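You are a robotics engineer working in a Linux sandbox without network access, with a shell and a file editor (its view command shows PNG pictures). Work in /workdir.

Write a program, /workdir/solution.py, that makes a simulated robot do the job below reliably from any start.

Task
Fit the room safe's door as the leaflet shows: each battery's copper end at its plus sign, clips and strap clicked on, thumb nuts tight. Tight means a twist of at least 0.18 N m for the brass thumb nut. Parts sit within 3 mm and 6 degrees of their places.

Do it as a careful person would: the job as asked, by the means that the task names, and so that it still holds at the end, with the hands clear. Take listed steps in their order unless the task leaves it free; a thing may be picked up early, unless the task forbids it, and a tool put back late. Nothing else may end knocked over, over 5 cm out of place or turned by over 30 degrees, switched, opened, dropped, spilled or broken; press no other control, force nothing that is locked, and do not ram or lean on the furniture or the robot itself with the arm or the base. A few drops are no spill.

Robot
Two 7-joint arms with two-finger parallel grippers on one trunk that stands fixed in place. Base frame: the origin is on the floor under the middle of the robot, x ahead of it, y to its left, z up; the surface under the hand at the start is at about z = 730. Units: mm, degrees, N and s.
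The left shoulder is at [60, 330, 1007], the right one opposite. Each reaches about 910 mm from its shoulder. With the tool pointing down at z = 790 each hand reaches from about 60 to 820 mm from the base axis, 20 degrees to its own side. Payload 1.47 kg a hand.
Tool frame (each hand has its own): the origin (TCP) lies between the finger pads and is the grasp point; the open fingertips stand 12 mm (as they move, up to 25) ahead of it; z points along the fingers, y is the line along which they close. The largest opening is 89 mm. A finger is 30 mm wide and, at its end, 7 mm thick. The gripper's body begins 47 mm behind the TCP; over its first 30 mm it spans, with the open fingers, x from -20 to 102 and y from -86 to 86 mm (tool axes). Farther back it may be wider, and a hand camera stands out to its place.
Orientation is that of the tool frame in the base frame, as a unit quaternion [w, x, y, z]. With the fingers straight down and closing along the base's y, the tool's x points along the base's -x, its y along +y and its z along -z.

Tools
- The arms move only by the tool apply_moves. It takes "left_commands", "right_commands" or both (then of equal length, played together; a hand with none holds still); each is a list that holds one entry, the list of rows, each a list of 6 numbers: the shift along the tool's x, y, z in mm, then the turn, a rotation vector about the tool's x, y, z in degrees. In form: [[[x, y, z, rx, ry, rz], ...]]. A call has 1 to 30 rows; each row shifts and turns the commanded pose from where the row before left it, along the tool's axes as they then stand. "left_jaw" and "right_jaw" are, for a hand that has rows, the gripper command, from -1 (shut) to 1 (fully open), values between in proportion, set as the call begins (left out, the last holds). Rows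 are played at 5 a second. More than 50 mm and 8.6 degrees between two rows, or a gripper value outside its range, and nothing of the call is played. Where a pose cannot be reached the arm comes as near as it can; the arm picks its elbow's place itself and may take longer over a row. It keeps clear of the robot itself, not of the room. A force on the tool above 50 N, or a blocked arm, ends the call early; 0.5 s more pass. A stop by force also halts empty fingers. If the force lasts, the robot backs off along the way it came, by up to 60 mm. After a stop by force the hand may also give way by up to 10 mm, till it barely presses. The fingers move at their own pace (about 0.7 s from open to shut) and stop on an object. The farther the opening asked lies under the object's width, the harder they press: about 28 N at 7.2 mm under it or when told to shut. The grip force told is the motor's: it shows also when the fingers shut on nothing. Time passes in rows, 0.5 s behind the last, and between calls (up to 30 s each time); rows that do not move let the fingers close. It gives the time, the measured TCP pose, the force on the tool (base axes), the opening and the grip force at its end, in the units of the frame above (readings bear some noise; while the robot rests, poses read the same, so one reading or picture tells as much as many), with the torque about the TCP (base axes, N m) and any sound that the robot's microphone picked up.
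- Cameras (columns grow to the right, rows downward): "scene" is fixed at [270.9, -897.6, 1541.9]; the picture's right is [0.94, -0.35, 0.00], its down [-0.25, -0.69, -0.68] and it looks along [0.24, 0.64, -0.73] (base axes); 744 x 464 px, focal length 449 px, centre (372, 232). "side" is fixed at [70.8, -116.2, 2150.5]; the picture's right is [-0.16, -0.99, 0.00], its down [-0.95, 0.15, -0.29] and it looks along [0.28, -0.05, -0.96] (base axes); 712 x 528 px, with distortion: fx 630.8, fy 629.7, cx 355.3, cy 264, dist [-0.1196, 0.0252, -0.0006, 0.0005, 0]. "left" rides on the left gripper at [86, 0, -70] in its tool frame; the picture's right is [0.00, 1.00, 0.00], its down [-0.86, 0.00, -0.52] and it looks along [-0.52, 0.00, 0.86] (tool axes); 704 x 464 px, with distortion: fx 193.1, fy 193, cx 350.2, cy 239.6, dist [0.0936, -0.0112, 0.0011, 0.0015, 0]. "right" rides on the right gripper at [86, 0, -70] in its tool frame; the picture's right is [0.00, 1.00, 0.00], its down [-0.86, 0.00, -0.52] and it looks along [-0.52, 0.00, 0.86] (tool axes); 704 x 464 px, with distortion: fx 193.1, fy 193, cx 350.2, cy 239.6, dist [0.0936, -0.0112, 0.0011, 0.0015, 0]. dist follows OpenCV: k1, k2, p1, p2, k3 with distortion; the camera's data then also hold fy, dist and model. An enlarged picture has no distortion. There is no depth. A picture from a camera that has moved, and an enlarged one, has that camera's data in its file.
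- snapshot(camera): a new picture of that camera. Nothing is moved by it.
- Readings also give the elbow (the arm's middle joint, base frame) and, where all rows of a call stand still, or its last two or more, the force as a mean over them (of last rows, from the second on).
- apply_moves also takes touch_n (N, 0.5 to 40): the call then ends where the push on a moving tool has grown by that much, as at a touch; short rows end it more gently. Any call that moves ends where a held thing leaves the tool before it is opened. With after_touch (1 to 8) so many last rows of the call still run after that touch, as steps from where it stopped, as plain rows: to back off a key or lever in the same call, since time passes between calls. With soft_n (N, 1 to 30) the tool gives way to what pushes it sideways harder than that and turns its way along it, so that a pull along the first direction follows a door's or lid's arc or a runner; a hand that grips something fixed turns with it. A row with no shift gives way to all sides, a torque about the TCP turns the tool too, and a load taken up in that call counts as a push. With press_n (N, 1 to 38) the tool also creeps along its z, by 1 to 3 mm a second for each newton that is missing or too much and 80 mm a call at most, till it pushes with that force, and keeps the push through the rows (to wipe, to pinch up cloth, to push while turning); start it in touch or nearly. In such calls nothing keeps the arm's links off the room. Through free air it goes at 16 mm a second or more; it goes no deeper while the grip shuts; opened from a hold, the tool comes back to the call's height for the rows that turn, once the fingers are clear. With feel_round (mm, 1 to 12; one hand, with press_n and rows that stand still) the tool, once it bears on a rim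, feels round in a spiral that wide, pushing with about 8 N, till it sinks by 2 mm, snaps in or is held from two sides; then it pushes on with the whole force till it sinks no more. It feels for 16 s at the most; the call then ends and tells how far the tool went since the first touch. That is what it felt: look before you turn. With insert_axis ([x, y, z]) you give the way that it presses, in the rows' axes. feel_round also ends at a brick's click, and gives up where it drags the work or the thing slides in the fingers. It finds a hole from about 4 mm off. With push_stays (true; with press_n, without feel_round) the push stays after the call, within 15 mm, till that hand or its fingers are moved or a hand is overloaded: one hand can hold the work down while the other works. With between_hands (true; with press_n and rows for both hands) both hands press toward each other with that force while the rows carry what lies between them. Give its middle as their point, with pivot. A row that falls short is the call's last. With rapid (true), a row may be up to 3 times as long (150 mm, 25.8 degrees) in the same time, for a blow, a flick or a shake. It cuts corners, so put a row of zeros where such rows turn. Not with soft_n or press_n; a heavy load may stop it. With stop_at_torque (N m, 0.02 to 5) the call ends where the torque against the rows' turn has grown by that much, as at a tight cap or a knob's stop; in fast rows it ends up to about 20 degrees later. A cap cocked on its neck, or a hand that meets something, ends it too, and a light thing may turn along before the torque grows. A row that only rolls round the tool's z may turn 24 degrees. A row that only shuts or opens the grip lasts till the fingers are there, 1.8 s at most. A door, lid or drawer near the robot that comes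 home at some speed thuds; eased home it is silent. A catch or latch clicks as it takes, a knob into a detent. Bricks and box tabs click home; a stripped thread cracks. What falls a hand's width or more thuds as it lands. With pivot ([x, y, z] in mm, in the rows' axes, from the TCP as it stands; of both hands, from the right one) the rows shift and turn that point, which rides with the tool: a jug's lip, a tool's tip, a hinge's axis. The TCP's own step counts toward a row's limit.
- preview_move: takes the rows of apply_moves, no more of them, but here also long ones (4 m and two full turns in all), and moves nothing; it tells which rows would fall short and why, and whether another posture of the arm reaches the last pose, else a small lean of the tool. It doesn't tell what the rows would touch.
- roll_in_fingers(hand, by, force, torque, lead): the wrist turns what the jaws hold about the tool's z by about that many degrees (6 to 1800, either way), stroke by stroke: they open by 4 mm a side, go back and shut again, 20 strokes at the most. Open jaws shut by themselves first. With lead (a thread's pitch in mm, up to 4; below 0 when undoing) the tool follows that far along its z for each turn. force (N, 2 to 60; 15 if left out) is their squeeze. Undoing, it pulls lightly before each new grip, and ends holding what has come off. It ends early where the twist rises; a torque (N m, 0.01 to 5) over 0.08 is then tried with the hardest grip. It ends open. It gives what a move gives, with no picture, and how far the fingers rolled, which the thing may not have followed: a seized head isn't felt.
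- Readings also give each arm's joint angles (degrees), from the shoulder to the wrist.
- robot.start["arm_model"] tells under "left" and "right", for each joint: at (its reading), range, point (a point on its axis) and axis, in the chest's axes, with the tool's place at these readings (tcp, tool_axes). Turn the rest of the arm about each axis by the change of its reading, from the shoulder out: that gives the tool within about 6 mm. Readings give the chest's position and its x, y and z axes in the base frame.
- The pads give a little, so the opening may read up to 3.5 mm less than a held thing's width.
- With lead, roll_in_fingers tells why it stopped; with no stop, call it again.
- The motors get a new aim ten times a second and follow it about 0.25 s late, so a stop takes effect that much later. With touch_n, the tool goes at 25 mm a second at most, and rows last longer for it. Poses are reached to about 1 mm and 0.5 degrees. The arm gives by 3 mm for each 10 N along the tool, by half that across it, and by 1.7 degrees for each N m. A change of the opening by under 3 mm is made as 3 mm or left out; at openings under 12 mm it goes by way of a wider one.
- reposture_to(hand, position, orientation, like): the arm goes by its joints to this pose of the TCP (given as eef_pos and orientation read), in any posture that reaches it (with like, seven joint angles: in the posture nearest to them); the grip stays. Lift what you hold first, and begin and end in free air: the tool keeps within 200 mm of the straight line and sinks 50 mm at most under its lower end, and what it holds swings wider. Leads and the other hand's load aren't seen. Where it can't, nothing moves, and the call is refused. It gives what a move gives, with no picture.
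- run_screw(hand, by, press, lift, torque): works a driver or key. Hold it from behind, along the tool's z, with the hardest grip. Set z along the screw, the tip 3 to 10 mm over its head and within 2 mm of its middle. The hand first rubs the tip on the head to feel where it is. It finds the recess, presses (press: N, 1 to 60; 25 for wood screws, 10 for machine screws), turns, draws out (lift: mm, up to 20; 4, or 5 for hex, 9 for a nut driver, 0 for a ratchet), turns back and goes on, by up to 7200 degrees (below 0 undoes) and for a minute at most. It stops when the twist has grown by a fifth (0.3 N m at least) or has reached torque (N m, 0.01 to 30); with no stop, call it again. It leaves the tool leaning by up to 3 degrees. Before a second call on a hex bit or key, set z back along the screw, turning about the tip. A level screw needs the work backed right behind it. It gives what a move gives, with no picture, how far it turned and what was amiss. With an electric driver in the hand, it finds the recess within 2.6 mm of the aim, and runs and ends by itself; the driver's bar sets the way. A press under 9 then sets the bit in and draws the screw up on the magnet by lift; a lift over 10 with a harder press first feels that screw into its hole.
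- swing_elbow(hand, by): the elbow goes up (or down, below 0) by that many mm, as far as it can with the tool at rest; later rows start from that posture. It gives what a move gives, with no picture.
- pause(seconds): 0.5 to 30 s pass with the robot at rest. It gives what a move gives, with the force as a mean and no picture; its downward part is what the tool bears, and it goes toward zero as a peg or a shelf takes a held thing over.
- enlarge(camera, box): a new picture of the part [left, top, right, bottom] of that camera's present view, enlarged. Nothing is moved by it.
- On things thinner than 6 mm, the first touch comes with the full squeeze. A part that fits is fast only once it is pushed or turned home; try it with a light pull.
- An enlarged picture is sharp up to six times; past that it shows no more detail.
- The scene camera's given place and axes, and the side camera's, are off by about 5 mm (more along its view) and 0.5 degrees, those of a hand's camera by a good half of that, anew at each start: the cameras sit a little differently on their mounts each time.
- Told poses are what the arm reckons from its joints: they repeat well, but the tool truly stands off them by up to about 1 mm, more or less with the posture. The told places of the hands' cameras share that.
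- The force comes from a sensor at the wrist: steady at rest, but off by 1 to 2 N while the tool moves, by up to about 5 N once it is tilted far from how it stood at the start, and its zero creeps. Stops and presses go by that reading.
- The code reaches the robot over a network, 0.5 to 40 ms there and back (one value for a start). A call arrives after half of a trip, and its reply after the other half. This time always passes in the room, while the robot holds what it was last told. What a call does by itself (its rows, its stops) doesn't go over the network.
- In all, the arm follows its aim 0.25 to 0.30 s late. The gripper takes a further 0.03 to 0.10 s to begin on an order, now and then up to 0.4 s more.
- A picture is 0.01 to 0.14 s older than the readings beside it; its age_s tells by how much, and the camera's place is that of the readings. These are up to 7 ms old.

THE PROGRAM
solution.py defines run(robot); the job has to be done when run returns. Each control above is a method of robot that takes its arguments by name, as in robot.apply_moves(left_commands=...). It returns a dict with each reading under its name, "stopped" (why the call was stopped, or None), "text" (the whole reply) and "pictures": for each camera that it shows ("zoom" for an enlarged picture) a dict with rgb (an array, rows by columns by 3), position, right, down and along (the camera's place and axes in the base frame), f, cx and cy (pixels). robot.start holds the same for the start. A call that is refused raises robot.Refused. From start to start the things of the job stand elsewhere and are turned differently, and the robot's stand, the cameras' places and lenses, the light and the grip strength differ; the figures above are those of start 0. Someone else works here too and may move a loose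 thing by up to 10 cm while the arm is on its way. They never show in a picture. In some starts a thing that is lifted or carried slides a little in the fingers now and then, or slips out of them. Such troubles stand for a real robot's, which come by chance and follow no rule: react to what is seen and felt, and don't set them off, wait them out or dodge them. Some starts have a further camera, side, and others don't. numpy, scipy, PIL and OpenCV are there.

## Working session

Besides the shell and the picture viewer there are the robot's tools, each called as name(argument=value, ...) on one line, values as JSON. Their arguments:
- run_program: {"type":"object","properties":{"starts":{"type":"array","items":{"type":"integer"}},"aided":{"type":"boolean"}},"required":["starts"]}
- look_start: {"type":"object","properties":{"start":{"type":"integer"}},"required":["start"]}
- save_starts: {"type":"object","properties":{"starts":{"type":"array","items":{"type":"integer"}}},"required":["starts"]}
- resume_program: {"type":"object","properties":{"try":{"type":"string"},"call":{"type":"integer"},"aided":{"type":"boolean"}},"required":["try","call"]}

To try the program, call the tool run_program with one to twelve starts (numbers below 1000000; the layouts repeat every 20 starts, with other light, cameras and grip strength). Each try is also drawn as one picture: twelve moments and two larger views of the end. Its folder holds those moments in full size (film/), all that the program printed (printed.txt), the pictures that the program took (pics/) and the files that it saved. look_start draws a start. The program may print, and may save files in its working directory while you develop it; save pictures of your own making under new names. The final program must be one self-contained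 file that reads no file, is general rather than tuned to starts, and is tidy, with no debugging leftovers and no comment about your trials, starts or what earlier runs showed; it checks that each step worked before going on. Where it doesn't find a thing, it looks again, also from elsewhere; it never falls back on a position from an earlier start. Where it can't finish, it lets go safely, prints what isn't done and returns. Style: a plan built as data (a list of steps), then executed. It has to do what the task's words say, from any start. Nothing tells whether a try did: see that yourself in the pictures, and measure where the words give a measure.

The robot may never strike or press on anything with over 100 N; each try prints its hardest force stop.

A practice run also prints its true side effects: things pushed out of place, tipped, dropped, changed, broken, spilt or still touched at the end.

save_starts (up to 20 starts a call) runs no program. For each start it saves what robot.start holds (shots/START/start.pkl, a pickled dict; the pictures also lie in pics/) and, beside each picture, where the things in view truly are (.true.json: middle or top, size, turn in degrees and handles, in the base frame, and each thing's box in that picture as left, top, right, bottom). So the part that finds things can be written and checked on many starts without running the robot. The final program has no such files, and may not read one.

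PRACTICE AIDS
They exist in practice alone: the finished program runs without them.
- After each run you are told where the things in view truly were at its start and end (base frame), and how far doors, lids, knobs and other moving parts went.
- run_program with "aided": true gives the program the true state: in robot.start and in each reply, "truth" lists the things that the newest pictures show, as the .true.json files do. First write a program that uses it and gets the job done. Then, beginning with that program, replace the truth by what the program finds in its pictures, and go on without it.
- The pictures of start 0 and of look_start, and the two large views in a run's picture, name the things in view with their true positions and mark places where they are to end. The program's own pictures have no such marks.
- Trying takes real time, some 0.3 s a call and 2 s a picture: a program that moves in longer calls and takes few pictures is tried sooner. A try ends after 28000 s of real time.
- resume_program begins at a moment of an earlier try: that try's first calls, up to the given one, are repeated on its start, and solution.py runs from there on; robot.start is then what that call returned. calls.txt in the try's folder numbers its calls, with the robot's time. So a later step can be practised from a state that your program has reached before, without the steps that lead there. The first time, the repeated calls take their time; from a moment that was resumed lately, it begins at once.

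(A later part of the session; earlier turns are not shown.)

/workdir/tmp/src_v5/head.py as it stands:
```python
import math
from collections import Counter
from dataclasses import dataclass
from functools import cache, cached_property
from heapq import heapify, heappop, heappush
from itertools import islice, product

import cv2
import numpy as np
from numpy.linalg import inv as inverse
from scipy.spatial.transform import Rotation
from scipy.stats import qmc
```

```bash
cd /workdir; cat src/head.py src/i_work.py
```

```text
import math
from collections import Counter
from contextlib import suppress
from dataclasses import dataclass
from functools import cache, cached_property
from heapq import heapify, heappop, heappush
from itertools import islice, product

import cv2
import numpy as np
from numpy.linalg import inv as inverse
from scipy.spatial.transform import Rotation
from scipy.stats import qmc



# ---------------------------------------------------------------- the work

@dataclass(frozen=True)
class Step:
    """One part to fit."""
    name: str
    kind: Kind
    seat: tuple  # x, y, z and yaw in the door's frame. With no yaw, the plus sign tells it.
    lead: float  # So far over its seat the part may first meet something.
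    finish: str = "rest"
    stand: float = 0.0  # So far over its seat it stands when it is to be finished.
    pushes: tuple = (6, 11)  # The forces that ease it in; more would tip a long part in the fingers.


PLAN = [
    Step("first locking bar", BAR, (113.8, 48, 9, 0), 18.5),
    Step("second locking bar", BAR, (113.8, -48, 9, 0), 18.5),
    Step("first clip", CLIP, (123, 48, 17.8, 0), 10, "click"),
    Step("second clip", CLIP, (123, -48, 17.8, 0), 10, "click"),
    Step("yoke", YOKE, (71.8, 0, 27, 0), 12.5, pushes=(4,)),
    Step("key barrel", BARREL, (-52, 72, 5, 0), 9),
    Step("motor", MOTOR, (-8.8, 34, 5, 0), 5),
    Step("small gear", SMALL_GEAR, (20, -33, 7, 6), 18),
    Step("large gear", LARGE_GEAR, (20, 4, 7.6, 0), 17.5),
    Step("circuit board", BOARD, (-34, -50, 11, 0), 7),
    *(Step(f"battery {n}", BATTERY, (-110, slot, 7.4, None), 9.5, "drop", 4.4)
      for n, slot in enumerate(SLOTS, 1)),
    Step("battery strap", STRAP, (-110, 0, 13.6, 0), 9, "click", 1.0),
    Step("gear bridge", BRIDGE, (20, 0, 27, 0), 13.5, pushes=(4,)),
    Step("first thumb nut", NUT, (20, 72, 31, 0), 9.5, "screw", 6.4),
    Step("second thumb nut", NUT, (20, -72, 31, 0), 9.5, "screw", 6.4),
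]
LEAN_TO_FINISH = {"rest": 40, "drop": 30, "click": 10, "screw": 0}
PROBES = [[np.zeros(3), *(bearing(first + angle) * radius for angle in (0, 180, 90, 270))]
          for first, radius in ((0, 0.9), (45, 1.4))]
TIGHT = 0.3  # N m
ATTEMPTS = 9


class Fitter:
    """Carries out a plan, with whichever hand suits each part."""

    def __init__(self, robot, plan):
        self.plan = plan
        self.arms = [Arm(robot, "left"), Arm(robot, "right")]
        self.bench = Bench(Counter(step.kind for step in plan))
        self.planner = Planner(self.bench, self.arms)
        self.lookout = Lookout(self.bench, self.planner)
        self.plus = None
        self.last_seen = None  # Where the part in work was when its exact pose was lost.
        self.finished = set()  # Steps whose part was let go in its seat.
        self.door_known = False

    def seat_of(self, step):
        """A step's seat in the door's frame."""
        x, y, z, yaw = step.seat
        return flat(x, y, z, self.plus[y] if yaw is None else yaw)

    # Taking and leaving

    def take(self, move):
        arm, part, hold = move.arm, move.part, move.hold
        self.bench.loose.remove(part)
        self.planner.tried.append(hold)
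        self.last_seen = part.middle
        hover = self.planner.cruising(backed(part.frame @ hold.tool, 28))
        self.planner.travel(arm, hover, width=hold.width + move.play)
        arm.lift_elbow()
        self.lookout.see_part(arm, part)
        tool = part.frame @ hold.tool
        arm.go(backed(tool, 28))
        if arm.move(tool, step=5, touch_n=6) and np.linalg.norm(arm.aim[:3, 3] - tool[:3, 3]) > 2:
            raise Trouble(f"the fingers met something on their way to the {part.kind.name}")
        arm.grip = hold.width
        arm.set_width(hold.width - 10)
        note("  grip", hold.width, move.play, arm.read("width"), arm.read("grip_force"), arm.read("contact_force"), arm.read("joint angles"))  #dev
        if not arm.holding or arm.read("width") > hold.width + 2.5:
            raise Trouble(f"the fingers didn't close on the {part.kind.name}")
        self.lookout.see_grip(arm, part)

    def lift(self, arm):
        """Lift the load gently out of what it may be caught in; tells whether it came free."""
        return not arm.move(raised(arm.aim, 20), step=3, touch_n=12)

    def let_go(self, arm, play):
        """Open the fingers by play and draw them clear."""
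        arm.load, self.last_seen = None, carry(arm.measured(), (0, 0, 20))
        arm.set_width(max(arm.read("width"), arm.grip) + play)
        self.draw_back(arm)

    def draw_back(self, arm):
        back = backed(arm.aim, 28)
        arm.go(back, self.planner.cruising(back), step=20)

    def set_down(self, arm, frame):
        """Leave the load on the table at a pose; tells whether the place was free."""
        kind, tool = arm.load.kind, frame @ inverse(arm.load.frame)
        self.planner.travel(arm, raised(tool, 32))
        if not arm.move(raised(tool, 8), step=5, touch_n=5):
            arm.move(raised(tool, -5 * stands(kind, frame)), step=1.5, touch_n=3)
        if not arm.holding:
            raise Trouble(f"the {kind.name} has slipped out")
        if arm.aim[2, 3] > tool[2, 3] + 8:
            return False
        self.let_go(arm, 8)
        return True

    def free_hand(self, arm):
        """After a trouble: set down what the hand still holds, and get it clear."""
        if arm.load and arm.holding and (arm.aim[2, 3] > TABLE + 110 or self.lift(arm)):
            kind = arm.load.kind
            arm.go(self.planner.cruising(arm.aim, arm.load))
            self.lookout.see_load(arm, 15)
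            hold = Hold(kind, inverse(arm.load.frame), arm.grip, 0, False)
            part = Thing(kind, arm.aim @ arm.load.frame)
            for frame, _ in islice(self.planner.places(arm, part, hold), 0, 12, 3):
                if self.set_down(arm, frame):
                    return
            raise Trouble(f"there is no place for the {kind.name}")
        if arm.load or lowest(fingers(20), arm.aim) < TABLE + CRUISE - 10:
            taken, slipped = self.last_seen, not arm.holding
            self.let_go(arm, 6 * (arm.read("width") < arm.grip + 3))
            if slipped and taken is not None:
                # The hand has gone on a little since the part fell.
                back = taken - self.last_seen
                self.last_seen += unit(back) * min(np.linalg.norm(back), 45)

    # Fitting

    def line_up(self, arm, step, seat):
        """Bring the load exactly over a seat, given in the door's frame, by pictures of both."""
        def over(height):
            return raised(self.bench.door.frame @ seat, height) @ inverse(arm.load.frame)

        self.planner.travel(arm, self.planner.cruising(over(step.lead + 10), arm.load))
        for looks in range(4):
            picture, square = self.lookout.see_load(arm, 25)
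            if not square:
                raise Trouble(f"the {step.kind.name} has slid in the fingers")
            self.lookout.see_door(picture, 2 if looks else 4, [(step.kind.rough, picture.tool @ arm.load.frame)])
            goal = over(step.lead + 4)
            miss = np.abs(outline_of(step.kind, goal @ arm.load.frame)
                          - outline_of(step.kind, picture.tool @ arm.load.frame)).max()
            note("  line", round(miss, 2))  #dev
            arm.go(goal, step=25)
            if looks and miss < 2:
                return
        raise Trouble(f"the {step.kind.name} won't line up")

    def lower(self, arm, step, seat, probes):
        """Lower the load into its seat; tells whether it is in. From a rim it hops to the next probe."""
        kind, arm.heard = step.kind, ""
        for count, probe in enumerate(probes):
            spin = kind.period * count * 0.4 % kind.period if 0 < kind.period < 90 else 0  # For teeth to mesh.
            tool = self.bench.door.frame @ shifted(seat @ flat(0, 0, step.stand, spin), probe) @ inverse(arm.load.frame)
            if count:
                clear = raised(arm.aim, 3.5)
                arm.go(clear, raised(tool, clear[2, 3] - tool[2, 3]), step=4)
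            for force in step.pushes:
                arm.move(raised(tool, 0 if step.finish == "drop" else -4), step=2, touch_n=force)
                note("  down" if force == step.pushes[0] and not count else f"  again{count}", arm.measured()[:3, 3] - tool[:3, 3], arm.read("contact_force"), arm.heard)  #dev
                if not arm.holding:
                    raise Trouble(f"the {kind.name} has slipped out")
                if arm.measured()[2, 3] - tool[2, 3] < np.clip(0.55 * (step.lead - step.stand), 1.8, 4.0):
                    return True
        return False

    def click(self, arm, step):
        """Push harder and harder till the part snaps on; then try it with a light pull."""
        bottom = raised(arm.aim, -14)
        for force in (12, 15, 18, 21, 24, 28):
            if "snap" not in arm.heard:
                arm.move(bottom, step=1, touch_n=force)
                note("  push", force, arm.measured()[:3, 3] - bottom[:3, 3] - (0, 0, 14), arm.read("contact_force"), arm.heard)  #dev
        here = arm.aim  #dev
        fast = arm.move(raised(arm.aim, 5), step=0.5, touch_n=3.5)
        note("  pull", fast, arm.measured()[:3, 3] - here[:3, 3], arm.read("contact_force"), arm.heard)  #dev
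        if not (fast and arm.holding):
            raise Trouble(f"the {step.kind.name} didn't click on")

    def screw(self, arm, step):
        """Run a nut down its stud till the twist has risen to tight."""
        arm.load, wrist, stopped = None, arm.read("joint angles")[6], None
        for _ in range(5):
            if not stopped:
                stopped = arm.call("roll_in_fingers", hand=arm.name, by=1800, force=15, torque=TIGHT, lead=1.0)
                note("  roll", stopped, arm.reading.get("fingers rolled"), arm.read("eef_pos"), arm.read("joint angles"), arm.heard)  #dev
        arm.roll(wrist - arm.read("joint angles")[6])
        if "torque" not in (stopped or ""):
            raise Trouble(f"the {step.kind.name} didn't get tight ({stopped or 'it goes on turning'})")

    def insert(self, move, step):
        """Take a part to its seat, fasten it and let it go."""
        arm, door = move.arm, self.bench.door
        seat = inverse(door.frame) @ raised(move.goal, -step.stand)
        off = inverse(move.goal) @ move.part.frame
        begun = move.part.perched and in_place(step.kind, raised(off, -off[2, 3]))
        self.take(move)
        if begun:
            seat = min(alike(step.kind, seat), key=lambda frame: np.linalg.norm(door.frame @ frame - move.part.frame))
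        elif move.part.perched and not self.lift(arm):
            raise Trouble(f"the {step.kind.name} is caught")
        if not (begun and self.lower(arm, step, seat, PROBES[0][:1])):
            for probes in PROBES:
                self.line_up(arm, step, seat)
                if self.lower(arm, step, seat, probes):
                    break
                if not self.lift(arm):
                    raise Trouble(f"the {step.kind.name} is caught")
            else:
                raise Trouble(f"the {step.kind.name} doesn't go in")
        if step.finish in ("click", "screw"):
            getattr(self, step.finish)(arm, step)
        self.finished.add(step)
        self.let_go(arm, 0 if step.finish == "screw" else RELEASE - 1)
        picture = arm.look_at(outline_of(step.kind, door.frame @ seat), 25)
        if not self.lookout.is_seated(picture, step.kind, seat):
            raise Trouble(f"the {step.kind.name} doesn't look seated")
        self.tick_off(step)

    def tick_off(self, step):
        self.bench.fitted[step] = Thing(step.kind, self.bench.door.frame @ self.seat_of(step))
        self.last_seen = None
        self.planner.tried.clear()

    # Keeping track

    def find_door(self):
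        """Look over the table till the door and the leaflet are found, and read the plus signs."""
        bench = self.bench
        for views in SURVEYS:
            self.lookout.survey(views)
            if bench.door and bench.leaflet and (self.plus or not bench.lacking()):
                break
        if not (bench.door and bench.leaflet):
            raise Lost("the door and the leaflet aren't both to be found")
        self.plus = self.plus or self.lookout.read_plus_signs()
        self.door_known = True

    def looks_seated(self, step):
        seat = self.seat_of(step)
        middle = carry(self.bench.door.frame @ seat, step.kind.middle)
        return any(self.lookout.is_seated(picture, step.kind, seat)
                   for picture in self.lookout.pictures_of(middle, step.kind.size + 25, 2))

    def inspect(self):
        """Look over the parts fitted so far, and take up again the steps that are in doubt."""
        bench = self.bench
        pictures = [picture for x in (-80, 80)
                    for picture in self.lookout.pictures_of(carry(bench.door.frame, (x, 0, 15)), 105, 1)]
        for step in list(bench.fitted):
            part = bench.fitted.pop(step)
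            if any(self.lookout.is_seated(picture, step.kind, self.seat_of(step))
                   for picture in sorted(pictures, key=lambda picture: -picture.shows(part))):
                self.tick_off(step)

    def carry_out(self, step):
        """Get a step done, from whatever state it is in; tells whether a part had to be moved."""
        bench = self.bench
        for arm in self.arms:
            self.free_hand(arm)
        if not self.door_known:
            self.find_door()
        fastened = step in self.finished or step.finish in ("rest", "drop")
        if step in self.finished:
            if self.looks_seated(step):
                self.tick_off(step)
                return False
            self.finished.discard(step)
            self.last_seen = (bench.door.frame @ self.seat_of(step))[:3, 3]
        for _ in range(5):
            parts = [part for part in bench.loose if part.kind is step.kind]
            if not parts or self.last_seen is not None and bench.lacking()[step.kind]:
                parts = [self.lookout.find(step.kind, self.last_seen)]
            seat = bench.door.frame @ self.seat_of(step)
            if fastened and in_place(step.kind, inverse(seat) @ parts[0].frame):
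                bench.loose.remove(parts[0])
                self.tick_off(step)
                return False
            move = self.planner.choose(parts, raised(seat, step.stand), LEAN_TO_FINISH[step.finish])
            if not move:
                self.last_seen = parts[0].middle
                bench.loose.remove(parts[0])
                raise Trouble(f"there is no way to take the {step.kind.name}")
            note(" direct" if move.to_seat else " ferry", move.arm.name, move.hold.width, round(move.hold.lean), move.play, round(move.cost, 1), move.goal[:3, 3], slant(move.goal[:3, 2]).round(), "pick", slant(-(move.part.frame @ move.hold.tool)[:3, 2]).round(), "put", slant(-(move.goal @ move.hold.tool)[:3, 2]).round())  #dev
            if move.to_seat:
                self.insert(move, step)
                return True
            self.ferry(move)
        raise Trouble(f"the {step.kind.name} won't come to lie so that it can be fitted")

    def ferry(self, move):
        """Take a part and set it down where, or how, it is better to take."""
        arm = move.arm
        self.take(move)
        if move.part.perched and not self.lift(arm):
            raise Trouble(f"the {move.part.kind.name} is caught")
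        self.planner.travel(arm, self.planner.cruising(move.goal @ inverse(arm.load.frame), arm.load))
        self.lookout.see_load(arm, 15)
        if not self.set_down(arm, move.goal):
            raise Trouble(f"something lies where the {move.part.kind.name} was to go")
        if stands(move.part.kind, move.goal):
            self.bench.loose.append(Thing(move.part.kind, move.goal))
            self.last_seen = None

    def work(self):
        """Do the steps in their order; returns those that aren't done."""
        for arm in self.arms:
            arm.go(raised(arm.aim, max(0.0, arm.berth[2, 3] - arm.aim[2, 3])))
            arm.reposture(arm.berth)
        troubles = Counter()
        while (left := [step for step in self.plan if step not in self.bench.fitted]) and troubles[left[0]] < ATTEMPTS:
            try:
                note("STEP", left[0].name, max(arm.reading["time"] for arm in self.arms))  #dev
                if self.carry_out(left[0]) and (troubles[left[0]] or len(left) == 1):
                    self.inspect()
            except Trouble as trouble:
                print(f"{left[0].name}: {trouble}")
                troubles[left[0]] += ATTEMPTS // 2 + 1 if isinstance(trouble, Lost) else 1
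                self.door_known &= not isinstance(trouble, DoorMoved) and troubles[left[0]] % 3 > 0
        return left

    def withdraw(self):
        for arm in self.arms:
            try:
                self.free_hand(arm)
                self.planner.park(arm)
            except Trouble as trouble:
                print(f"The {arm.name} hand isn't parked: {trouble}")


def run(robot):
    fitter = Fitter(robot, PLAN)
    left = fitter.work()
    fitter.withdraw()
    print("Not done: " + ", ".join(step.name for step in left) if left else "The safe's door is fitted.")
```

```bash
cd /workdir; ls runs/021_start54; grep -n -A40 'STEP second locking bar' runs/021_start54/printed.txt | cut -c1-200 | head -90; grep STEP runs/021_start54/printed.txt | tr '\n' ';'
```

```text
calls.txt
film
film.png
log.pkl
p1.pkl
p10.pkl
p100.pkl
p101.pkl
p102.pkl
p103.pkl
p104.pkl
p105.pkl
p106.pkl
p107.pkl
p108.pkl
p109.pkl
p11.pkl
p110.pkl
p111.pkl
p112.pkl
p113.pkl
p114.pkl
p115.pkl
p116.pkl
p117.pkl
p118.pkl
p119.pkl
p12.pkl
p120.pkl
p121.pkl
p122.pkl
p123.pkl
p124.pkl
p125.pkl
p126.pkl
p127.pkl
p128.pkl
p129.pkl
p13.pkl
p130.pkl
p131.pkl
p132.pkl
p133.pkl
p14.pkl
p15.pkl
p16.pkl
p17.pkl
p18.pkl
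p19.pkl
p2.pkl
p20.pkl
p21.pkl
p22.pkl
p23.pkl
p24.pkl
p25.pkl
p26.pkl
p27.pkl
p28.pkl
p29.pkl
p3.pkl
p30.pkl
p31.pkl
p32.pkl
p33.pkl
p34.pkl
p35.pkl
p36.pkl
p37.pkl
p38.pkl
p39.pkl
p4.pkl
p40.pkl
p41.pkl
p42.pkl
p43.pkl
p44.pkl
p45.pkl
p46.pkl
p47.pkl
p48.pkl
p49.pkl
p5.pkl
p50.pkl
p51.pkl
p52.pkl
p53.pkl
p54.pkl
p55.pkl
p56.pkl
p57.pkl
p58.pkl
p59.pkl
p6.pkl
p60.pkl
p61.pkl
p62.pkl
p63.pkl
p64.pkl
p65.pkl
p66.pkl
p67.pkl
p68.pkl
p69.pkl
p7.pkl
p70.pkl
p71.pkl
p72.pkl
p73.pkl
p74.pkl
p75.pkl
p76.pkl
p77.pkl
p78.pkl
p79.pkl
p8.pkl
p80.pkl
p81.pkl
p82.pkl
p83.pkl
p84.pkl
p85.pkl
p86.pkl
p87.pkl
p88.pkl
p89.pkl
p9.pkl
p90.pkl
p91.pkl
p92.pkl
p93.pkl
p94.pkl
p95.pkl
p96.pkl
p97.pkl
p98.pkl
p99.pkl
pics
printed.txt
solution.py
18:STEP second locking bar 97.8
19-second locking bar: there is no way to take the locking bar
20:STEP second locking bar 97.8
21-  [p17]  identify locking bar [(0.4, array([ 659., -853.,  739.]), 90), (0.4, array([ 671., -853.,  739.]), 90), (0.37, array([ 666., -853.,  745.]), 0)]
22-  [p18]  [p19]  identify locking bar [(0.17, array([ 669., -860.,  738.]), 90), (0.16, array([ 675., -859.,  744.]), 0), (0.15, array([ 681., -860.,  737.]), 90)]
23-  [p20]  [p21]  [p22]  [p23]  [p24]  [p25]survey [('door', array([ 463., -270.]), 0.69), ('leaflet', array([ 748., -240.]), 0.81), ('battery rack', array([433.,  13.]), 0.67), ('strap', array([504.
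24-  [p26]  [p27]  [p28]  identify locking bar [(0.72, array([ 533., -699.,  746.]), 0), (0.67, array([ 530., -704.,  740.]), 90), (0.67, array([ 536., -694.,  740.]), 90)]
25- direct right 18 0 14 3.0 [ 412.8  -388.37  739.03] 0.0 pick 0.0 put 0.0
26-  elbow ([319.9, -321.0, 1152.3], [-167.3, -56.7, 111.9, 97.2, 56.9, 67.6, -41.2]) [ 212.91 -450.55 1232.03] [294.1, -351.1, 1190.0] [-174.6, -45.7, 125.6, 98.6, 42.8, 58.8, -34.7]
27-  [p29]  see locking bar 0.76 [-1.14  0.2  -0.15] [-0.01 -0.01  0.09]
28-  grip 18 14 17.8 24.5 [-0.7, -0.7, 0.1] [-172.4, -55.5, 122.9, 98.5, 54.3, 58.3, -40.6]
29-  [p30]  held 0.67 moved [-0.04  1.55 -0.05] [0.03 0.02 0.71]
30-  [p31]  load 0.56 0.63 0.66 0 [ 0. -0.  0.] [-0. -0. -0.] 17.8
31-  door 0.79 [-3.61  1.23 -0.46] [-0.08  0.05  0.01] 729.55
32-  line 28.73
33-  [p32]  load 0.46 0.51 0.57 0 [0. 0. 0.] [-0. -0. -0.] 17.8
34-  door 0.79 [ 0.13  0.04 -0.34] [-0.1   0.08  0.02] 729.21
35-  line 0.28
36-  down [0.32 0.36 1.38] [-0.2, -0.4, -2.3] 
37-  [p33]  door 0.77 [-0.1  -0.05  0.04] [-0.06  0.04 -0.03] 729.2
38-  seated 0.73 [ 0.18  0.6  -0.03] [-0.31  0.2  -0.07]
39-  [p34]  [p35]  door 0.81 [ 1.94 -0.67 -0.15] [-0.03 -0.09  0.05] 729.03
40-  seated 0.79 [-0.71  0.25 -0.09] [ 0.03 -0.48 -0.03]
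41-  door 0.81 [ 0.04  0.   -0.08] [-0.03 -0.08 -0.  ] 729.05
42-  seated 0.57 [0.15 0.51 0.65] [-0.45 -0.2  -0.03]
43-STEP first clip 230.4
44- direct right 33.6 0 14 3.1 [ 509.31 -397.48  746.94] 0.0 pick 0.0 put 0.0
45-  elbow ([282.2, -351.9, 1204.0], [-173.8, -43.0, 118.4, 109.1, 45.5, 57.0, -52.3]) [ 173.24 -451.05 1254.15] [276.0, -356.9, 1210.1] [-175.1, -41.2, 120.5, 109.5, 43.3, 55.5, -51.1]
46-  [p36]  see clip 0.91 [-0.19 -2.49 -0.03] [0.01 0.   0.24]
47-  grip 33.6 14 33.6 25.8 [0.1, -0.3, 0.1] [-175.8, -49.5, 122.5, 110.0, 53.9, 52.6, -57.2]
48-  [p37]  held 0.88 moved [ 0.43 -0.53 -0.25] [ 0.01 -0.   -0.25]
49-  [p38]  load 0.86 0.87 0.88 0 [0. 0. 0.] [ 0. -0. -0.] 33.6
50-  door 0.74 [-1.04  0.58  0.8 ] [-0.13  0.06  0.05] 729.94
51-  line 28.03
52-  [p39]  load 0.86 0.86 0.86 0 [-0.  0.  0.] [-0.  0. -0.] 33.6
53-  door 0.75 [ 0.6  -0.17 -0.39] [-0.02  0.03  0.08] 729.38
54-  line 0.69
55-  down [-0.05  0.64  1.31] [-0.2, -0.4, 0.5] 
56-  push 12 [ 0.5 -0.4  0. ] [-0.6, -0.2, 1.3] 
57-  push 15 [ 0.1 -0.2 -1.2] [-0.6, 0.6, -1.9] heard: snap
58-  pull stopped in row 4 (right hand): the force on the tool changed by as much as was asked; the commanded pose now lies on the row's line, as far along as the tool got [0. 0. 0.] [-0.7, 0.4, -0.7]
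59-  [p40]  door 0.73 [ 0.49  0.37 -0.25] [-0.01  0.01 -0.09] 729.09
60-  seated 0.83 [ 0.69 -0.    0.89] [0.05 0.12 0.4 ]
STEP first locking bar 8.6;STEP second locking bar 97.8;STEP second locking bar 97.8;STEP first clip 230.4;STEP second clip 260.1;STEP yoke 290.3;STEP key barrel 310.7;STEP motor 330.6;STEP small gear 351.8;STEP large gear 377.8;STEP circuit board 401.6;STEP battery 1 428.5;STEP battery 2 457.0;STEP battery 3 490.5;STEP battery 4 514.0;STEP battery strap 534.2;STEP battery strap 571.8;STEP gear bridge 676.1;STEP first thumb nut 699.1;STEP second thumb nut 874.4;STEP small gear 1078.7;
```

```bash
cd /workdir; cat src/h_look.py; cat x_dev.py
```

```text
# ---------------------------------------------------------------- looking

# Where the cameras look over the table from: arm, the camera's place, yaw and pitch.
SURVEYS = (
    ((0, (570, 150, 1190), 0, 19), (0, (450, 150, 1190), 0, 0), (1, (570, -600, 1190), 0, 19),
     (1, (450, -600, 1190), 0, 0), (1, (450, -230, 1190), 0, 0), (1, (570, -230, 1190), 0, 19)),
    ((0, (360, 230, 1170), 30, 0), (0, (620, 200, 1170), 0, 8), (0, (520, 20, 1170), -30, 0),
     (1, (370, -130, 1170), 30, 0), (1, (500, -400, 1170), 0, 0), (1, (640, -520, 1170), 0, 12),
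     (1, (400, -720, 1170), -40, 0)))
SLOTS = (33, 11, -11, -33)


def outline_of(kind, frame):
    return carry(frame, kind.rough.hull[::5])


def pad_frame(tool, width):
    """An upright frame between the fingertips, with its y along the line on which they close."""
    return flat(*carry(tool, (0, 0, fingertip(width) - 3)), heading(tool[:3, 1]) + 90)


class Lookout:
    """Takes the pictures that keep the bench up to date."""

    def __init__(self, bench, planner):
        self.bench, self.planner = bench, planner

    def survey(self, views, fallen=False):
        """Look over the whole table."""
        bench, pictures = self.bench, []
        for side, eye, yaw, pitch in views:
            arm = self.planner.arms[side]
            self.planner.travel(arm, lens_pose(eye, yaw, pitch), width=89)
            if not arm.calibrated:
                arm.calibrate()
                arm.set_width(89)
            pictures.append(arm.look())
        bench.find_fixtures(pictures)
        bench.review(pictures)
        bench.find_parts(pictures, fallen)
        note("survey", [(t.kind.name, t.middle[:2].round(), round(t.score, 2)) for t in bench.fixtures() + bench.loose])  #dev

    def pictures_of(self, point, radius, count):
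        """Pictures of all that is within a radius of a point, each from another direction."""
        sights, hand = [], None
        rim = point + np.array([bearing(angle) for angle in range(0, 360, 45)]) * radius
        for arm, tool in self.planner.views(point, max(190, 1.9 * radius)):
            sight = unit(point - carry(tool, CAMERA_IN_TOOL[:3, 3]))
            if hand in (None, arm) and all(sight @ other < 0.85 for other in sights):
                self.planner.travel(arm, tool, width=89)
                hand, sights = arm, sights + [sight]
                yield arm.look_at(rim, 0)
                if len(sights) == count:
                    return
        if not sights:
            raise Trouble("there is no place to look from")

    def search(self, kind, point, radius):
        """Look for a part within a radius of a point, however it may lie; the likeliest first."""
        point, closely = np.array([*point[:2], TABLE + 12]), radius < 50
        pictures = list(self.pictures_of(point, radius + kind.size, 3 if closely else 2))
        record("search", pictures, kind, pose(point), radius)  #dev
        self.bench.review(pictures)
        self.bench.find_parts(pictures, but=kind)
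        return self.bench.identify(kind, pictures, point, radius, 3 if closely else 1)

    def find(self, kind, point):
        """Find a part that isn't known to lie anywhere: near a point first, then all over."""
        bench = self.bench

        def sweeps():
            if point is not None:
                yield self.search(kind, point, 115)
            for views in SURVEYS:
                known = list(bench.loose)
                self.survey(views, fallen=True)
                guesses = [thing for thing in bench.loose if thing.kind is kind and thing not in known]
                bench.loose = [thing for thing in bench.loose if thing not in guesses]
                yield guesses
                for x in (-75, 75):
                    yield self.search(kind, carry(bench.door.frame, (x, 0, 0)), 100)

        # A weak likeness will do only once there has been a look all over.
        found = []
        for count, guesses in enumerate(sweeps()):
            for guess in guesses:
                if all(part.score < 0.5 for part in found):
                    found += self.search(kind, guess.middle, 20)
            if any(part.score > 0.42 or count > 2 for part in found):
                bench.loose += distinct(found, 1)
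                return bench.loose[-1]
        raise Lost(f"no {kind.name} is to be found")

    def see_door(self, picture, shift=2.0, others=()):
        """Fit the door to a near picture, most exactly where the camera looks."""
        bench = self.bench
        middle = picture.on_table(np.array(picture.rgb.shape[1::-1]) / 2)
        others = [*bench.solids(bench.door), *others]
        frame, score = fit(DOOR.shape, bench.door.frame, [picture], (shift, shift, 1.5, 0.3, 0.3, shift / 4),
                           others, pose(middle))
        note("  door", round(score, 2), (inverse(bench.door.frame) @ frame)[:3, 3], turn_of(inverse(bench.door.frame) @ frame), frame[2, 3].round(2))  #dev
        record("door", [picture], DOOR, frame)  #dev
        if score < 0.35:
            raise DoorMoved("the door isn't where it was")
        bench.move_door(turned_about(middle, righting(frame[:3, 2]), frame))

    def read_plus_signs(self):
        """For each battery slot, the yaw in the door's frame that points to its yellow plus."""
        yellow = Counter()
        for picture in self.pictures_of(carry(self.bench.door.frame, (-100, 0, 8)), 65, 3):
            self.see_door(picture, 7)
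            for slot, side in product(SLOTS, (1, -1)):
                patch = [(-110 + side * x, slot + y, 7.4)
                         for x in np.arange(13, 20, 0.4) for y in np.arange(-2.6, 2.7, 0.4)]
                colours = np.log(sample(picture.rgb, picture.project(carry(self.bench.door.frame, patch))) + 8.0)
                yellow[slot] += side * np.percentile(colours[:, 0] - colours[:, 2], 90)
            note("  plus", dict(yellow))  #dev
            if all(abs(yellow[slot]) > 0.3 for slot in SLOTS):
                return {slot: 0 if yellow[slot] > 0 else 180 for slot in SLOTS}
        raise Trouble("the plus signs can't be read")

    def see_part(self, arm, part):
        """Look from near at a part that is about to be taken, and note exactly where it lies."""
        kind, others = part.kind, self.bench.near(part.middle, 120, part)
        picture = arm.look_at(outline_of(kind, part.frame), 22)
        start = part.frame  #dev
        part.refit([picture], (3, 3, 1.5, 3, 3, 7) if part.perched else (7, 7, 0.8, 0.3, 0.3, 7), others)
        note("  see", kind.name, round(part.score, 2), (inverse(start) @ part.frame)[:3, 3], turn_of(inverse(start) @ part.frame))  #dev
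        record("see", [picture], kind, part.frame)  #dev
        if part.score < 0.42 or turned_round(picture, part, others):
            raise Trouble(f"the {kind.name} isn't where it was")

    def see_grip(self, arm, part):
        """Note how a part sits in the fingers that have just closed on it."""
        kind = part.kind
        picture = arm.look_at(outline_of(kind, part.frame), 8)
        pads = pad_frame(picture.tool, arm.grip)
        tilting, spin = 6 if part.perched or part.tilt > 10 else 0.5, kind.period if part.tilt < 10 else 360
        firm, shoved = (fit(kind.shape, part.frame, [picture], leeway, self.bench.near(part.middle, 100), pads)
                        for leeway in ((1, 3, 0.8, tilting, tilting, min(4, spin)),
                                       (4, 4, 1.5, 2 * tilting, 2 * tilting, min(12, spin))))
        frame, score = shoved if shoved[1] > firm[1] + 0.15 else firm
        note("  held", round(score, 2), "moved", (inverse(pads) @ frame)[:3, 3] - (inverse(pads) @ part.frame)[:3, 3], turn_of(inverse(part.frame) @ frame))  #dev
        record("held", [picture], kind, frame)  #dev
        if score < 0.38:
            raise Trouble(f"the {kind.name} doesn't sit in the fingers as it should")
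        arm.load = Thing(kind, inverse(picture.tool) @ frame, score)

    def see_load(self, arm, margin):
        """Note how the load sits now; gives the picture, and whether it still sits square."""
        load = arm.load
        picture = arm.look_at(outline_of(load.kind, arm.measured() @ load.frame), margin)
        frame = picture.tool @ load.frame
        # The freer a fit, the better it has to be to count: it is steady, has sagged or has tilted.
        steady, sagged, tilted = (
            fit(load.kind.shape, frame, [picture], leeway, pivot=pad_frame(picture.tool, arm.grip))
            for leeway in ((0.3,) * 6, (0.5, 0.3, 7, 0.3, 0.5, min(6, load.kind.period)), (7, 1, 7, 2, 16, 3)))
        choice = np.argmax((steady[1], sagged[1] - 0.12, tilted[1] - 0.28))
        seen, score = ((frame, steady[1]), sagged, tilted)[choice]
        load.frame = inverse(picture.tool) @ seen
        note("  load", round(steady[1], 2), round(sagged[1], 2), round(tilted[1], 2), choice, (inverse(frame) @ seen)[:3, 3], turn_of(inverse(frame) @ seen), arm.read("width"))  #dev
        record("load", [picture], load.kind, seen)  #dev
        return picture, choice < 2 and score > 0.35

    def is_seated(self, picture, kind, seat):
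        """Whether a picture shows a part in its seat, which is given in the door's frame."""
        bench = self.bench
        self.see_door(picture, 3, [(kind.rough, bench.door.frame @ seat)])
        seat = bench.door.frame @ seat
        frame, score = fit(kind.shape, seat, [picture], (2, 2, 3, 3, 3, min(5, kind.period / 2)), bench.solids())
        off = inverse(seat) @ frame
        note("  seated", round(score, 2), off[:3, 3], turn_of(off))  #dev
        record("seated", [picture], kind, frame)  #dev
        return score > 0.4 and in_place(kind, off) and not turned_round(picture, Thing(kind, frame), bench.solids())


def turned_round(picture, thing, others):
    """Whether a picture shows a thing turned half round from how it is thought to lie."""
    if thing.kind.period < 360:
        return False
    overhead = Overhead(picture, 2, others)
    turned = Thing(thing.kind, thing.frame @ turned_about(thing.kind.middle, (0, 0, 180), np.eye(4)))
    return overhead.judge(turned, 1, 1).score > 1.2 * overhead.judge(thing, 1, 1).score


def in_place(kind, off):
    """Whether a part that is so far off its seat is near enough."""
    spin = wrap(heading(off[:3, 0]), kind.period) if kind.period > 90 else 0
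    return np.linalg.norm(carry(off, kind.middle) - kind.middle) < 2.7 and math.hypot(slant(off[:3, 2]), spin) < 5.5
import pickle, traceback, time
LOG=[]; NPIC=[0]
np.set_printoptions(precision=2,suppress=True,linewidth=200,legacy='1.25')
def note(*w): print(*w)
def record(tag,pictures,kind,frame,radius=0):
    B=FITTER[0].bench
    LOG.append(dict(tag=tag,n=pictures[0].n,ns=[p.n for p in pictures],kind=kind.name,frame=frame.copy(),radius=radius,things=[(t.kind.name,t.frame.copy()) for t in B.fixtures()+B.loose],fitted=[(s.name,t.frame.copy()) for s,t in B.fitted.items()]))
    pickle.dump(LOG,open('log.pkl','wb'))
def keep(p,data,self):
    NPIC[0]+=1; p.n=NPIC[0]; p.w=self.read('width')
    d={k:v for k,v in data.items() if k!='rgb'}; d.update(mount=self.mount,width=p.w,hand=self.name,aim=self.aim,table=p.table,jpg=cv2.imencode('.png',data['rgb'])[1]); pickle.dump(d,open(f'p{p.n}.pkl','wb'))
    print('  [p%d]'%p.n,end='')
FITTER=[]
_init=Fitter.__init__
def init(self,*a): _init(self,*a); FITTER[:]=[self]
Fitter.__init__=init
_run=run
def run(robot):
    try: _run(robot)
    except Exception: print(traceback.format_exc())
    import resource; print('MEM',resource.getrusage(resource.RUSAGE_SELF).ru_maxrss//1024,'MB cpu',round(time.process_time()))
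    print('.'*1600)
```

```bash
cd /workdir; grep survey runs/021_start54/printed.txt | sed 's/array//g' | cut -c1-1500; grep -n -B3 -A25 'STEP battery 3' runs/021_start58/printed.txt | cut -c1-200 | head -70
```

```text
  [p1]  [p2]  [p3]  [p4]  [p5]  [p6]  [p7]  [p8]  [p9]  [p10]survey [('door', ([ 462., -270.]), 0.69), ('leaflet', ([ 748., -240.]), 0.81), ('battery rack', ([433.,  13.]), 0.67), ('strap', ([504.,  94.]), 0.99), ('circuit board', ([500., 196.]), 0.91), ('gear bridge', ([ 490., -542.]), 0.9), ('yoke', ([ 380., -524.]), 0.87), ('battery', ([622.,  15.]), 0.85), ('clip', ([ 425., -721.]), 0.83), ('key barrel', ([566., -62.]), 0.83), ('thumb nut', ([ 626., -505.]), 0.82), ('thumb nut', ([ 712., -498.]), 0.81), ('battery', ([491.,  71.]), 0.79), ('clip', ([ 417., -660.]), 0.76), ('battery', ([434., -68.]), 0.73), ('battery', ([383.,  15.]), 0.7), ('large gear', ([ 314., -180.]), 0.65), ('locking bar', ([ 307., -516.]), 0.64), ('small gear', ([349., 186.]), 0.56), ('motor', ([346., 127.]), 0.55), ('locking bar', ([ 689., -853.]), 0.38)]
  [p20]  [p21]  [p22]  [p23]  [p24]  [p25]survey [('door', ([ 463., -270.]), 0.69), ('leaflet', ([ 748., -240.]), 0.81), ('battery rack', ([433.,  13.]), 0.67), ('strap', ([504.,  94.]), 0.99), ('circuit board', ([500., 196.]), 0.91), ('gear bridge', ([ 490., -542.]), 0.9), ('yoke', ([ 380., -524.]), 0.87), ('battery', ([622.,  15.]), 0.85), ('clip', ([ 425., -721.]), 0.83), ('key barrel', ([566., -62.]), 0.83), ('thumb nut', ([ 626., -505.]), 0.82), ('thumb nut', ([ 712., -498.]), 0.81), ('battery', ([491.,  71.]), 0.79), ('clip', ([ 417., -660.]), 0.76), ('battery', ([434., -68.]), 0.73), ('battery', ([383.,  15.]), 0.7), ('large gear', ([ 314., -180.]), 0.65), ('small gear', ([349., 186.]), 0.56), ('motor', ([346., 127.]),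 0.55), ('locking bar', ([ 532., -699.]), 0.58)]
182-  again2 [-0.45  0.27  0.54] [-0.3, 0.3, -0.1] 
183-  [p78]  door 0.74 [-0.18 -0.16  0.26] [ 0.04  0.   -0.01] 728.63
184-  seated 0.89 [ 0.74 -0.22 -0.09] [0.04 0.41 0.21]
185:STEP battery 3 434.3
186- direct left 50 0 9 4.0 [481.2  -55.05 740.43] 0.0 pick 0.0 put 0.0
187-  [p79]  see battery 0.59 [ 1.    3.06 -0.64] [0.02 0.08 0.53]
188-battery 3: the fingers met something on their way to the battery
189:STEP battery 3 440.8
190-  [p80]  [p81]  identify battery [(0.67, array([504.,  93., 742.]), 1), (0.56, array([508.,  92., 744.]), 2), (0.49, array([508.,  92., 742.]), 1)]
191-  [p82]  [p83]  [p84]  identify battery [(0.79, array([505.,  93., 743.]), 1), (0.62, array([504.,  93., 741.]), 0), (0.6, array([505.,  89., 746.]), 2)]
192- direct left 50 0 9 5.9 [481.2  -55.05 740.43] 0.0 pick 1.0 put 0.0
193-  [p85]  see battery 0.91 [ 0.07 -0.02 -0.21] [ 0.   -0.07  0.76]
194-  grip 50 9 49.9 25.6 [0.0, 0.4, -0.1] [9.0, 26.4, 19.6, 120.3, -16.5, 35.8, 17.2]
195-  [p86]  held 0.91 moved [-0.28 -0.48  0.09] [-0.38 -0.14 -0.41]
196-  [p87]  load 0.88 0.88 0.89 0 [ 0. -0. -0.] [ 0.  0. -0.] 49.9
197-  door 0.8 [ 0.98 -0.39  0.39] [ 0.01 -0.   -0.13] 729.02
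198-  line 39.79
199-  [p88]  load 0.85 0.86 0.86 0 [ 0. -0.  0.] [ 0. -0.  0.] 49.9
200-  door 0.85 [-0.83  0.42 -0.62] [0.08 0.02 0.12] 728.38
201-  line 1.68
202-  down [ 0.49 -0.15  0.62] [-0.1, 0.7, 0.6] 
203-  [p89]  door 0.81 [0.08 0.15 0.61] [0.01 0.01 0.04] 728.99
204-  seated 0.85 [0.46 0.06 0.3 ] [-0.02  1.05 -0.6 ]
205-  [p90]  [p91]  door 0.8 [-0.58 -2.02 -0.57] [-0.01  0.03  0.25] 728.44
206-  seated 0.73 [ 0.95 -0.13  0.33] [-0.06 -0.66  0.58]
207-  door 0.83 [-0.04 -0.02 -0.07] [-0.03  0.05  0.01] 728.32
208-  seated 0.56 [-0.73 -0.2  -1.14] [ 0.11 -0.09  0.05]
209-  door 0.83 [-0.01 -0.    0.05] [-0.03  0.05  0.  ] 728.3
210-  seated 0.74 [-0.21 -0.01  0.76] [0.29 0.11 0.47]
211-  door 0.83 [-0.   -0.    0.07] [-0.03  0.05 -0.  ] 728.3
212-  seated 0.59 [0.08 0.31 0.38] [-0.16 -0.16 -0.44]
213-  door 0.83 [-0.   -0.    0.08] [-0.03  0.05  0.  ] 728.3
214-  seated 0.79 [ 0.94 -0.85  0.1 ] [-1.39 -1.21  0.23]
```

```bash
cd /workdir; cat src/f_bench.py
```

```text
# ---------------------------------------------------------------- the table

def footprint(thing):
    return cv2.convexHull(carry(thing.frame, thing.kind.rough.hull)[:, :2].astype(np.float32))


def overlap(first, second):
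    """Whether the core of either thing lies in the other's footprint."""
    def enters(thing, outline):
        rim = carry(thing.frame, thing.kind.rough.hull)[::5, :2]
        core = 0.6 * rim + 0.4 * rim.mean(0)
        return np.mean([cv2.pointPolygonTest(outline, p, False) > 0 for p in core.tolist()]) > 0.2

    return enters(first, footprint(second)) or enters(second, footprint(first))


def differs(first, second, gap):
    """Whether two poses of a kind of thing fill different room, by more than a gap."""
    return not first.kind.rough.covers(carry(inverse(first.frame) @ second.frame, second.kind.rough.hull), gap)


def distinct(things, count):
    """So many of the best of some guesses at one thing, no two of them alike."""
    chosen = []
    for thing in sorted(things, key=lambda thing: -thing.score):
        if len(chosen) < count and all(differs(thing, other, 3) for other in chosen):
            chosen.append(thing)
    return chosen


def look_alikes(thing):
    """Poses, turned from a thing's by right angles, for which it may be mistaken."""
    kind = thing.kind
    extent = np.ptp(kind.rough.hull, axis=0)
    turned = [Thing(kind, thing.frame @ turned_about(kind.core, rotation.as_rotvec(degrees=True), np.eye(4)))
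              for rotation in Rotation.create_group("O")
              if np.abs(np.abs(rotation.apply(extent)) - extent).max() < 14]
    return [guess.frame for guess in distinct(turned, 12)]


def jolted(thing, jolts):
    """Poses round a thing's, none of whose points is much more than 10 mm off."""
    kind = thing.kind
    radii = np.linalg.norm(np.cross((kind.rough.hull - kind.middle)[:, None], np.eye(3)), axis=2).max(0)
    return [thing.frame @ shifted(turned_about(kind.middle, jolt[3:] * 600 / radii, np.eye(4)), jolt[:3] * 6)
            for jolt in jolts]


def at_rest(thing):
    """The turn that lays a thing in one of its resting poses, in a list if it is a small one."""
    ups = [thing.frame[:3, :3] @ rest[2, :3] for rest in thing.kind.rests]
    return [righting(up) for up in ups if slant(up) < 5]


def settled(kind, frame, up=UP):
    """The pose in which a thing comes to lie on the table from this one, with some direction up."""
    hull = carry(frame, kind.rough.hull)
    foot = hull[hull[:, 2] < hull[:, 2].min() + 0.5].mean(0)
    frame = turned_about(foot, righting(frame[:3, :3] @ up), frame)
    return raised(frame, TABLE - lowest(kind.rough, frame))


def stands(kind, frame):
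    """Whether a thing in this pose stands upright on the table."""
    return slant(frame[:3, 2]) < 1 and lowest(kind.rough, frame) < TABLE + 0.5


def plausibility(thing, others):
    """1 if a thing lies on the table or on others, less if it hangs in the air, 0 inside a part."""
    shape, frame = thing.solid
    low, parts = lowest(shape, frame) - TABLE, [solid for solid in others if solid[0] is not DOOR.shape]
    core = carry(frame, np.vstack(list(shape.paints.values())))
    if collides(shape, frame, parts, -4) or any(other.contains(carry(inverse(there), core), -1.5) for other, there in parts):
        return 0.0
    if low > -3 and collides(shape, frame, others, 3):
        return 1.0
    return float(np.interp(abs(low), (1.5, 3.5), (1.0, 0.5))) if at_rest(thing) else 0.5


class Bench:
    """What is known of the things on the table."""

    def __init__(self, wanted):
        self.wanted = wanted
        self.door = self.leaflet = self.rack = None
        self.loose = []
        self.fitted = {}  # By the steps that fitted them.
        self.ground = np.zeros((0, 1, 2), np.float32)

    def fixtures(self):
        return [thing for thing in (self.door, self.leaflet, self.rack) if thing]

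    def solids(self, but=None):
        things = [*self.fixtures(), *self.loose, *self.fitted.values()]
        return [thing.solid for thing in things if thing is not but]

    def near(self, point, radius, but=None):
        """The solids that may matter within a radius of a point."""
        return [(shape, frame) for shape, frame in self.solids(but)
                if shape.contains(carry(inverse(frame), [point]), radius)]

    def lacking(self):
        return self.wanted - Counter(thing.kind for thing in [*self.loose, *self.fitted.values()])

    def move_door(self, frame):
        change = frame @ inverse(self.door.frame)
        for thing in [self.door, *self.fitted.values()]:
            thing.frame = change @ thing.frame

    def find_fixtures(self, pictures):
        """Find the door, and the leaflet that faces the robot from behind it."""
        overheads = [Overhead(picture, 4) for picture in pictures]
        for door in distinct([thing for overhead in overheads for thing in overhead.recognise(DOOR, count=2)], 1):
            if door.score > 0.4:
                self.door = self.door or door
                self.move_door(door.frame)
        leaflets = [thing for overhead in overheads for thing in overhead.recognise(LEAFLET, count=3, yaws=(-40, 40))
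                    if self.door and thing.frame[0, 3] > self.door.frame[0, 3]
                    and len(overhead.picture.contour(*thing.solid)[0]) > 150]
        for leaflet in distinct(leaflets, 1):
            if leaflet.score > (0.9 * self.leaflet.score if self.leaflet else 0.4):
                self.leaflet = leaflet

    def review(self, pictures):
        """Forget the loose parts that the pictures show to be gone from their places."""
        for thing in list(self.loose):
            others = self.near(thing.middle, 150, thing)
            scores = [Overhead(picture, 2, others).judge(thing, 5, 6).score
                      for picture in pictures if picture.shows(thing, others) > 0.9]
            if scores and max(scores) < 0.3:
                note("  gone", thing.kind.name, thing.middle, scores)  #dev
                self.loose.remove(thing)

    def find_parts(self, pictures, fallen=False, but=None):
        """Add what the pictures show of the parts that are lacking, and of the rack."""
        lacking, found = self.lacking() + Counter({RACK: self.rack is None}), []
        del lacking[but]
        screens = [thing.solid for thing in (self.door, self.leaflet) if thing]
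        for picture in pictures:
            overhead = Overhead(picture, 2, screens)
            for kind in lacking:
                for rest in kind.rests if fallen else kind.rests[:1]:
                    found += [(thing, picture) for thing in overhead.recognise(kind, rest)]
        for thing, picture in sorted(found, key=lambda pair: (pair[0].kind is not RACK, -pair[0].score)):
            if thing.score < 0.3 or lacking[thing.kind] < 1:
                continue
            under = [other for other in self.fixtures() + self.loose if overlap(thing, other)]
            if under == [self.rack] and thing.kind is BATTERY:
                sight = picture.camera[:3, 3] - thing.frame[:3, 3]
                thing.frame = shifted(thing.frame, sight * (TABLE + 6 - thing.frame[2, 3]) / sight[2])
            elif under:
                continue
            lacking[thing.kind] -= 1
            if thing.kind is RACK:
                self.rack = thing
            else:
                self.loose.append(thing)
            self.ground = cv2.convexHull(np.vstack([self.ground, footprint(thing)]))

    def identify(self, kind, pictures, point, radius, rounds):
        """The likeliest poses, at different places, of a part that may lie any way up near a point."""
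        others = self.near(point, radius + 150)
        for picture, (shape, frame) in product(pictures, others):
            if shape is kind.rough:
                picture.ignore(shape, frame)
        overheads = [Overhead(picture, 1.5, others, point, radius + 15) for picture in pictures]

        def weigh(frame, leeway=(6, 6, 6, 16, 16, 12)):
            thing = Thing(kind, frame)
            for share in (1, 0.3):
                thing.refit(pictures, np.array(leeway) * share, others)
            if not thing.perched and at_rest(thing):
                thing.frame = turned_about(thing.middle, at_rest(thing)[0], thing.frame)
            scores = [overhead.judge(thing, 1.5, 1).score for overhead in overheads]
            # Of two guesses that fit alike, the one that accounts for more edges is better.
            shown, usual = (sum(picture.contour(kind.shape, *how)[2].sum() for picture in pictures)
                            for how in ((thing.frame, others), (settled(kind, thing.frame),)))
            thing.score = np.mean(np.sqrt(scores)) ** 2 * (shown / max(usual, 1)) ** 0.6 * plausibility(thing, others)
            return thing

        levels = (0, 5.5, 14, 22, 30) if self.near(point, radius + kind.size) else (0,)
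        seeds = [thing for overhead, rest, level in product(overheads, kind.rests, levels)
                 for thing in overhead.search(kind, raised(rest, level), 2)]
        found = [weigh(seed.frame, leeway) for seed in distinct(seeds, 12)
                 for leeway in ((5, 5, 1 + 4 * seed.perched, 0.5, 0.5, 12), (6, 6, 6, 16, 16, 12))]
        for n in range(rounds):
            found += [weigh(frame) for thing in distinct(found, 2 - n) for frame in look_alikes(thing)]
            found += [weigh(frame) for thing in distinct(found, 3)
                      for frame in jolted(thing, SCATTER[1 + 7 * n:8 + 7 * n])]
            found += [weigh(thing.frame, (2, 2, 2, 10, 10, 10)) for thing in distinct(found, 3)]
        best = distinct(found, 1)
        best += distinct([thing for thing in found if np.linalg.norm(thing.middle - best[0].middle) > 20], 1)
        note("  identify", kind.name, [(round(float(t.score), 2), t.middle.round(), round(t.tilt)) for t in distinct(found, 3)])  #dev
        return [thing for thing in best if thing.score > 0.27]

    def free_spots(self, radius, but=None):
        """Places on the table, among the things seen there, with that much room round them."""
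        outlines = [footprint(thing) for thing in self.fixtures() + self.loose if thing is not but]
        low, high = self.ground.min(0)[0], self.ground.max(0)[0]
        return [(x, y) for x in np.arange(low[0], high[0], 20.0) for y in np.arange(low[1], high[1], 20.0)
                if cv2.pointPolygonTest(self.ground, (x, y), True) > 0.6 * radius
                and all(cv2.pointPolygonTest(outline, (x, y), True) < -radius for outline in outlines)]
```

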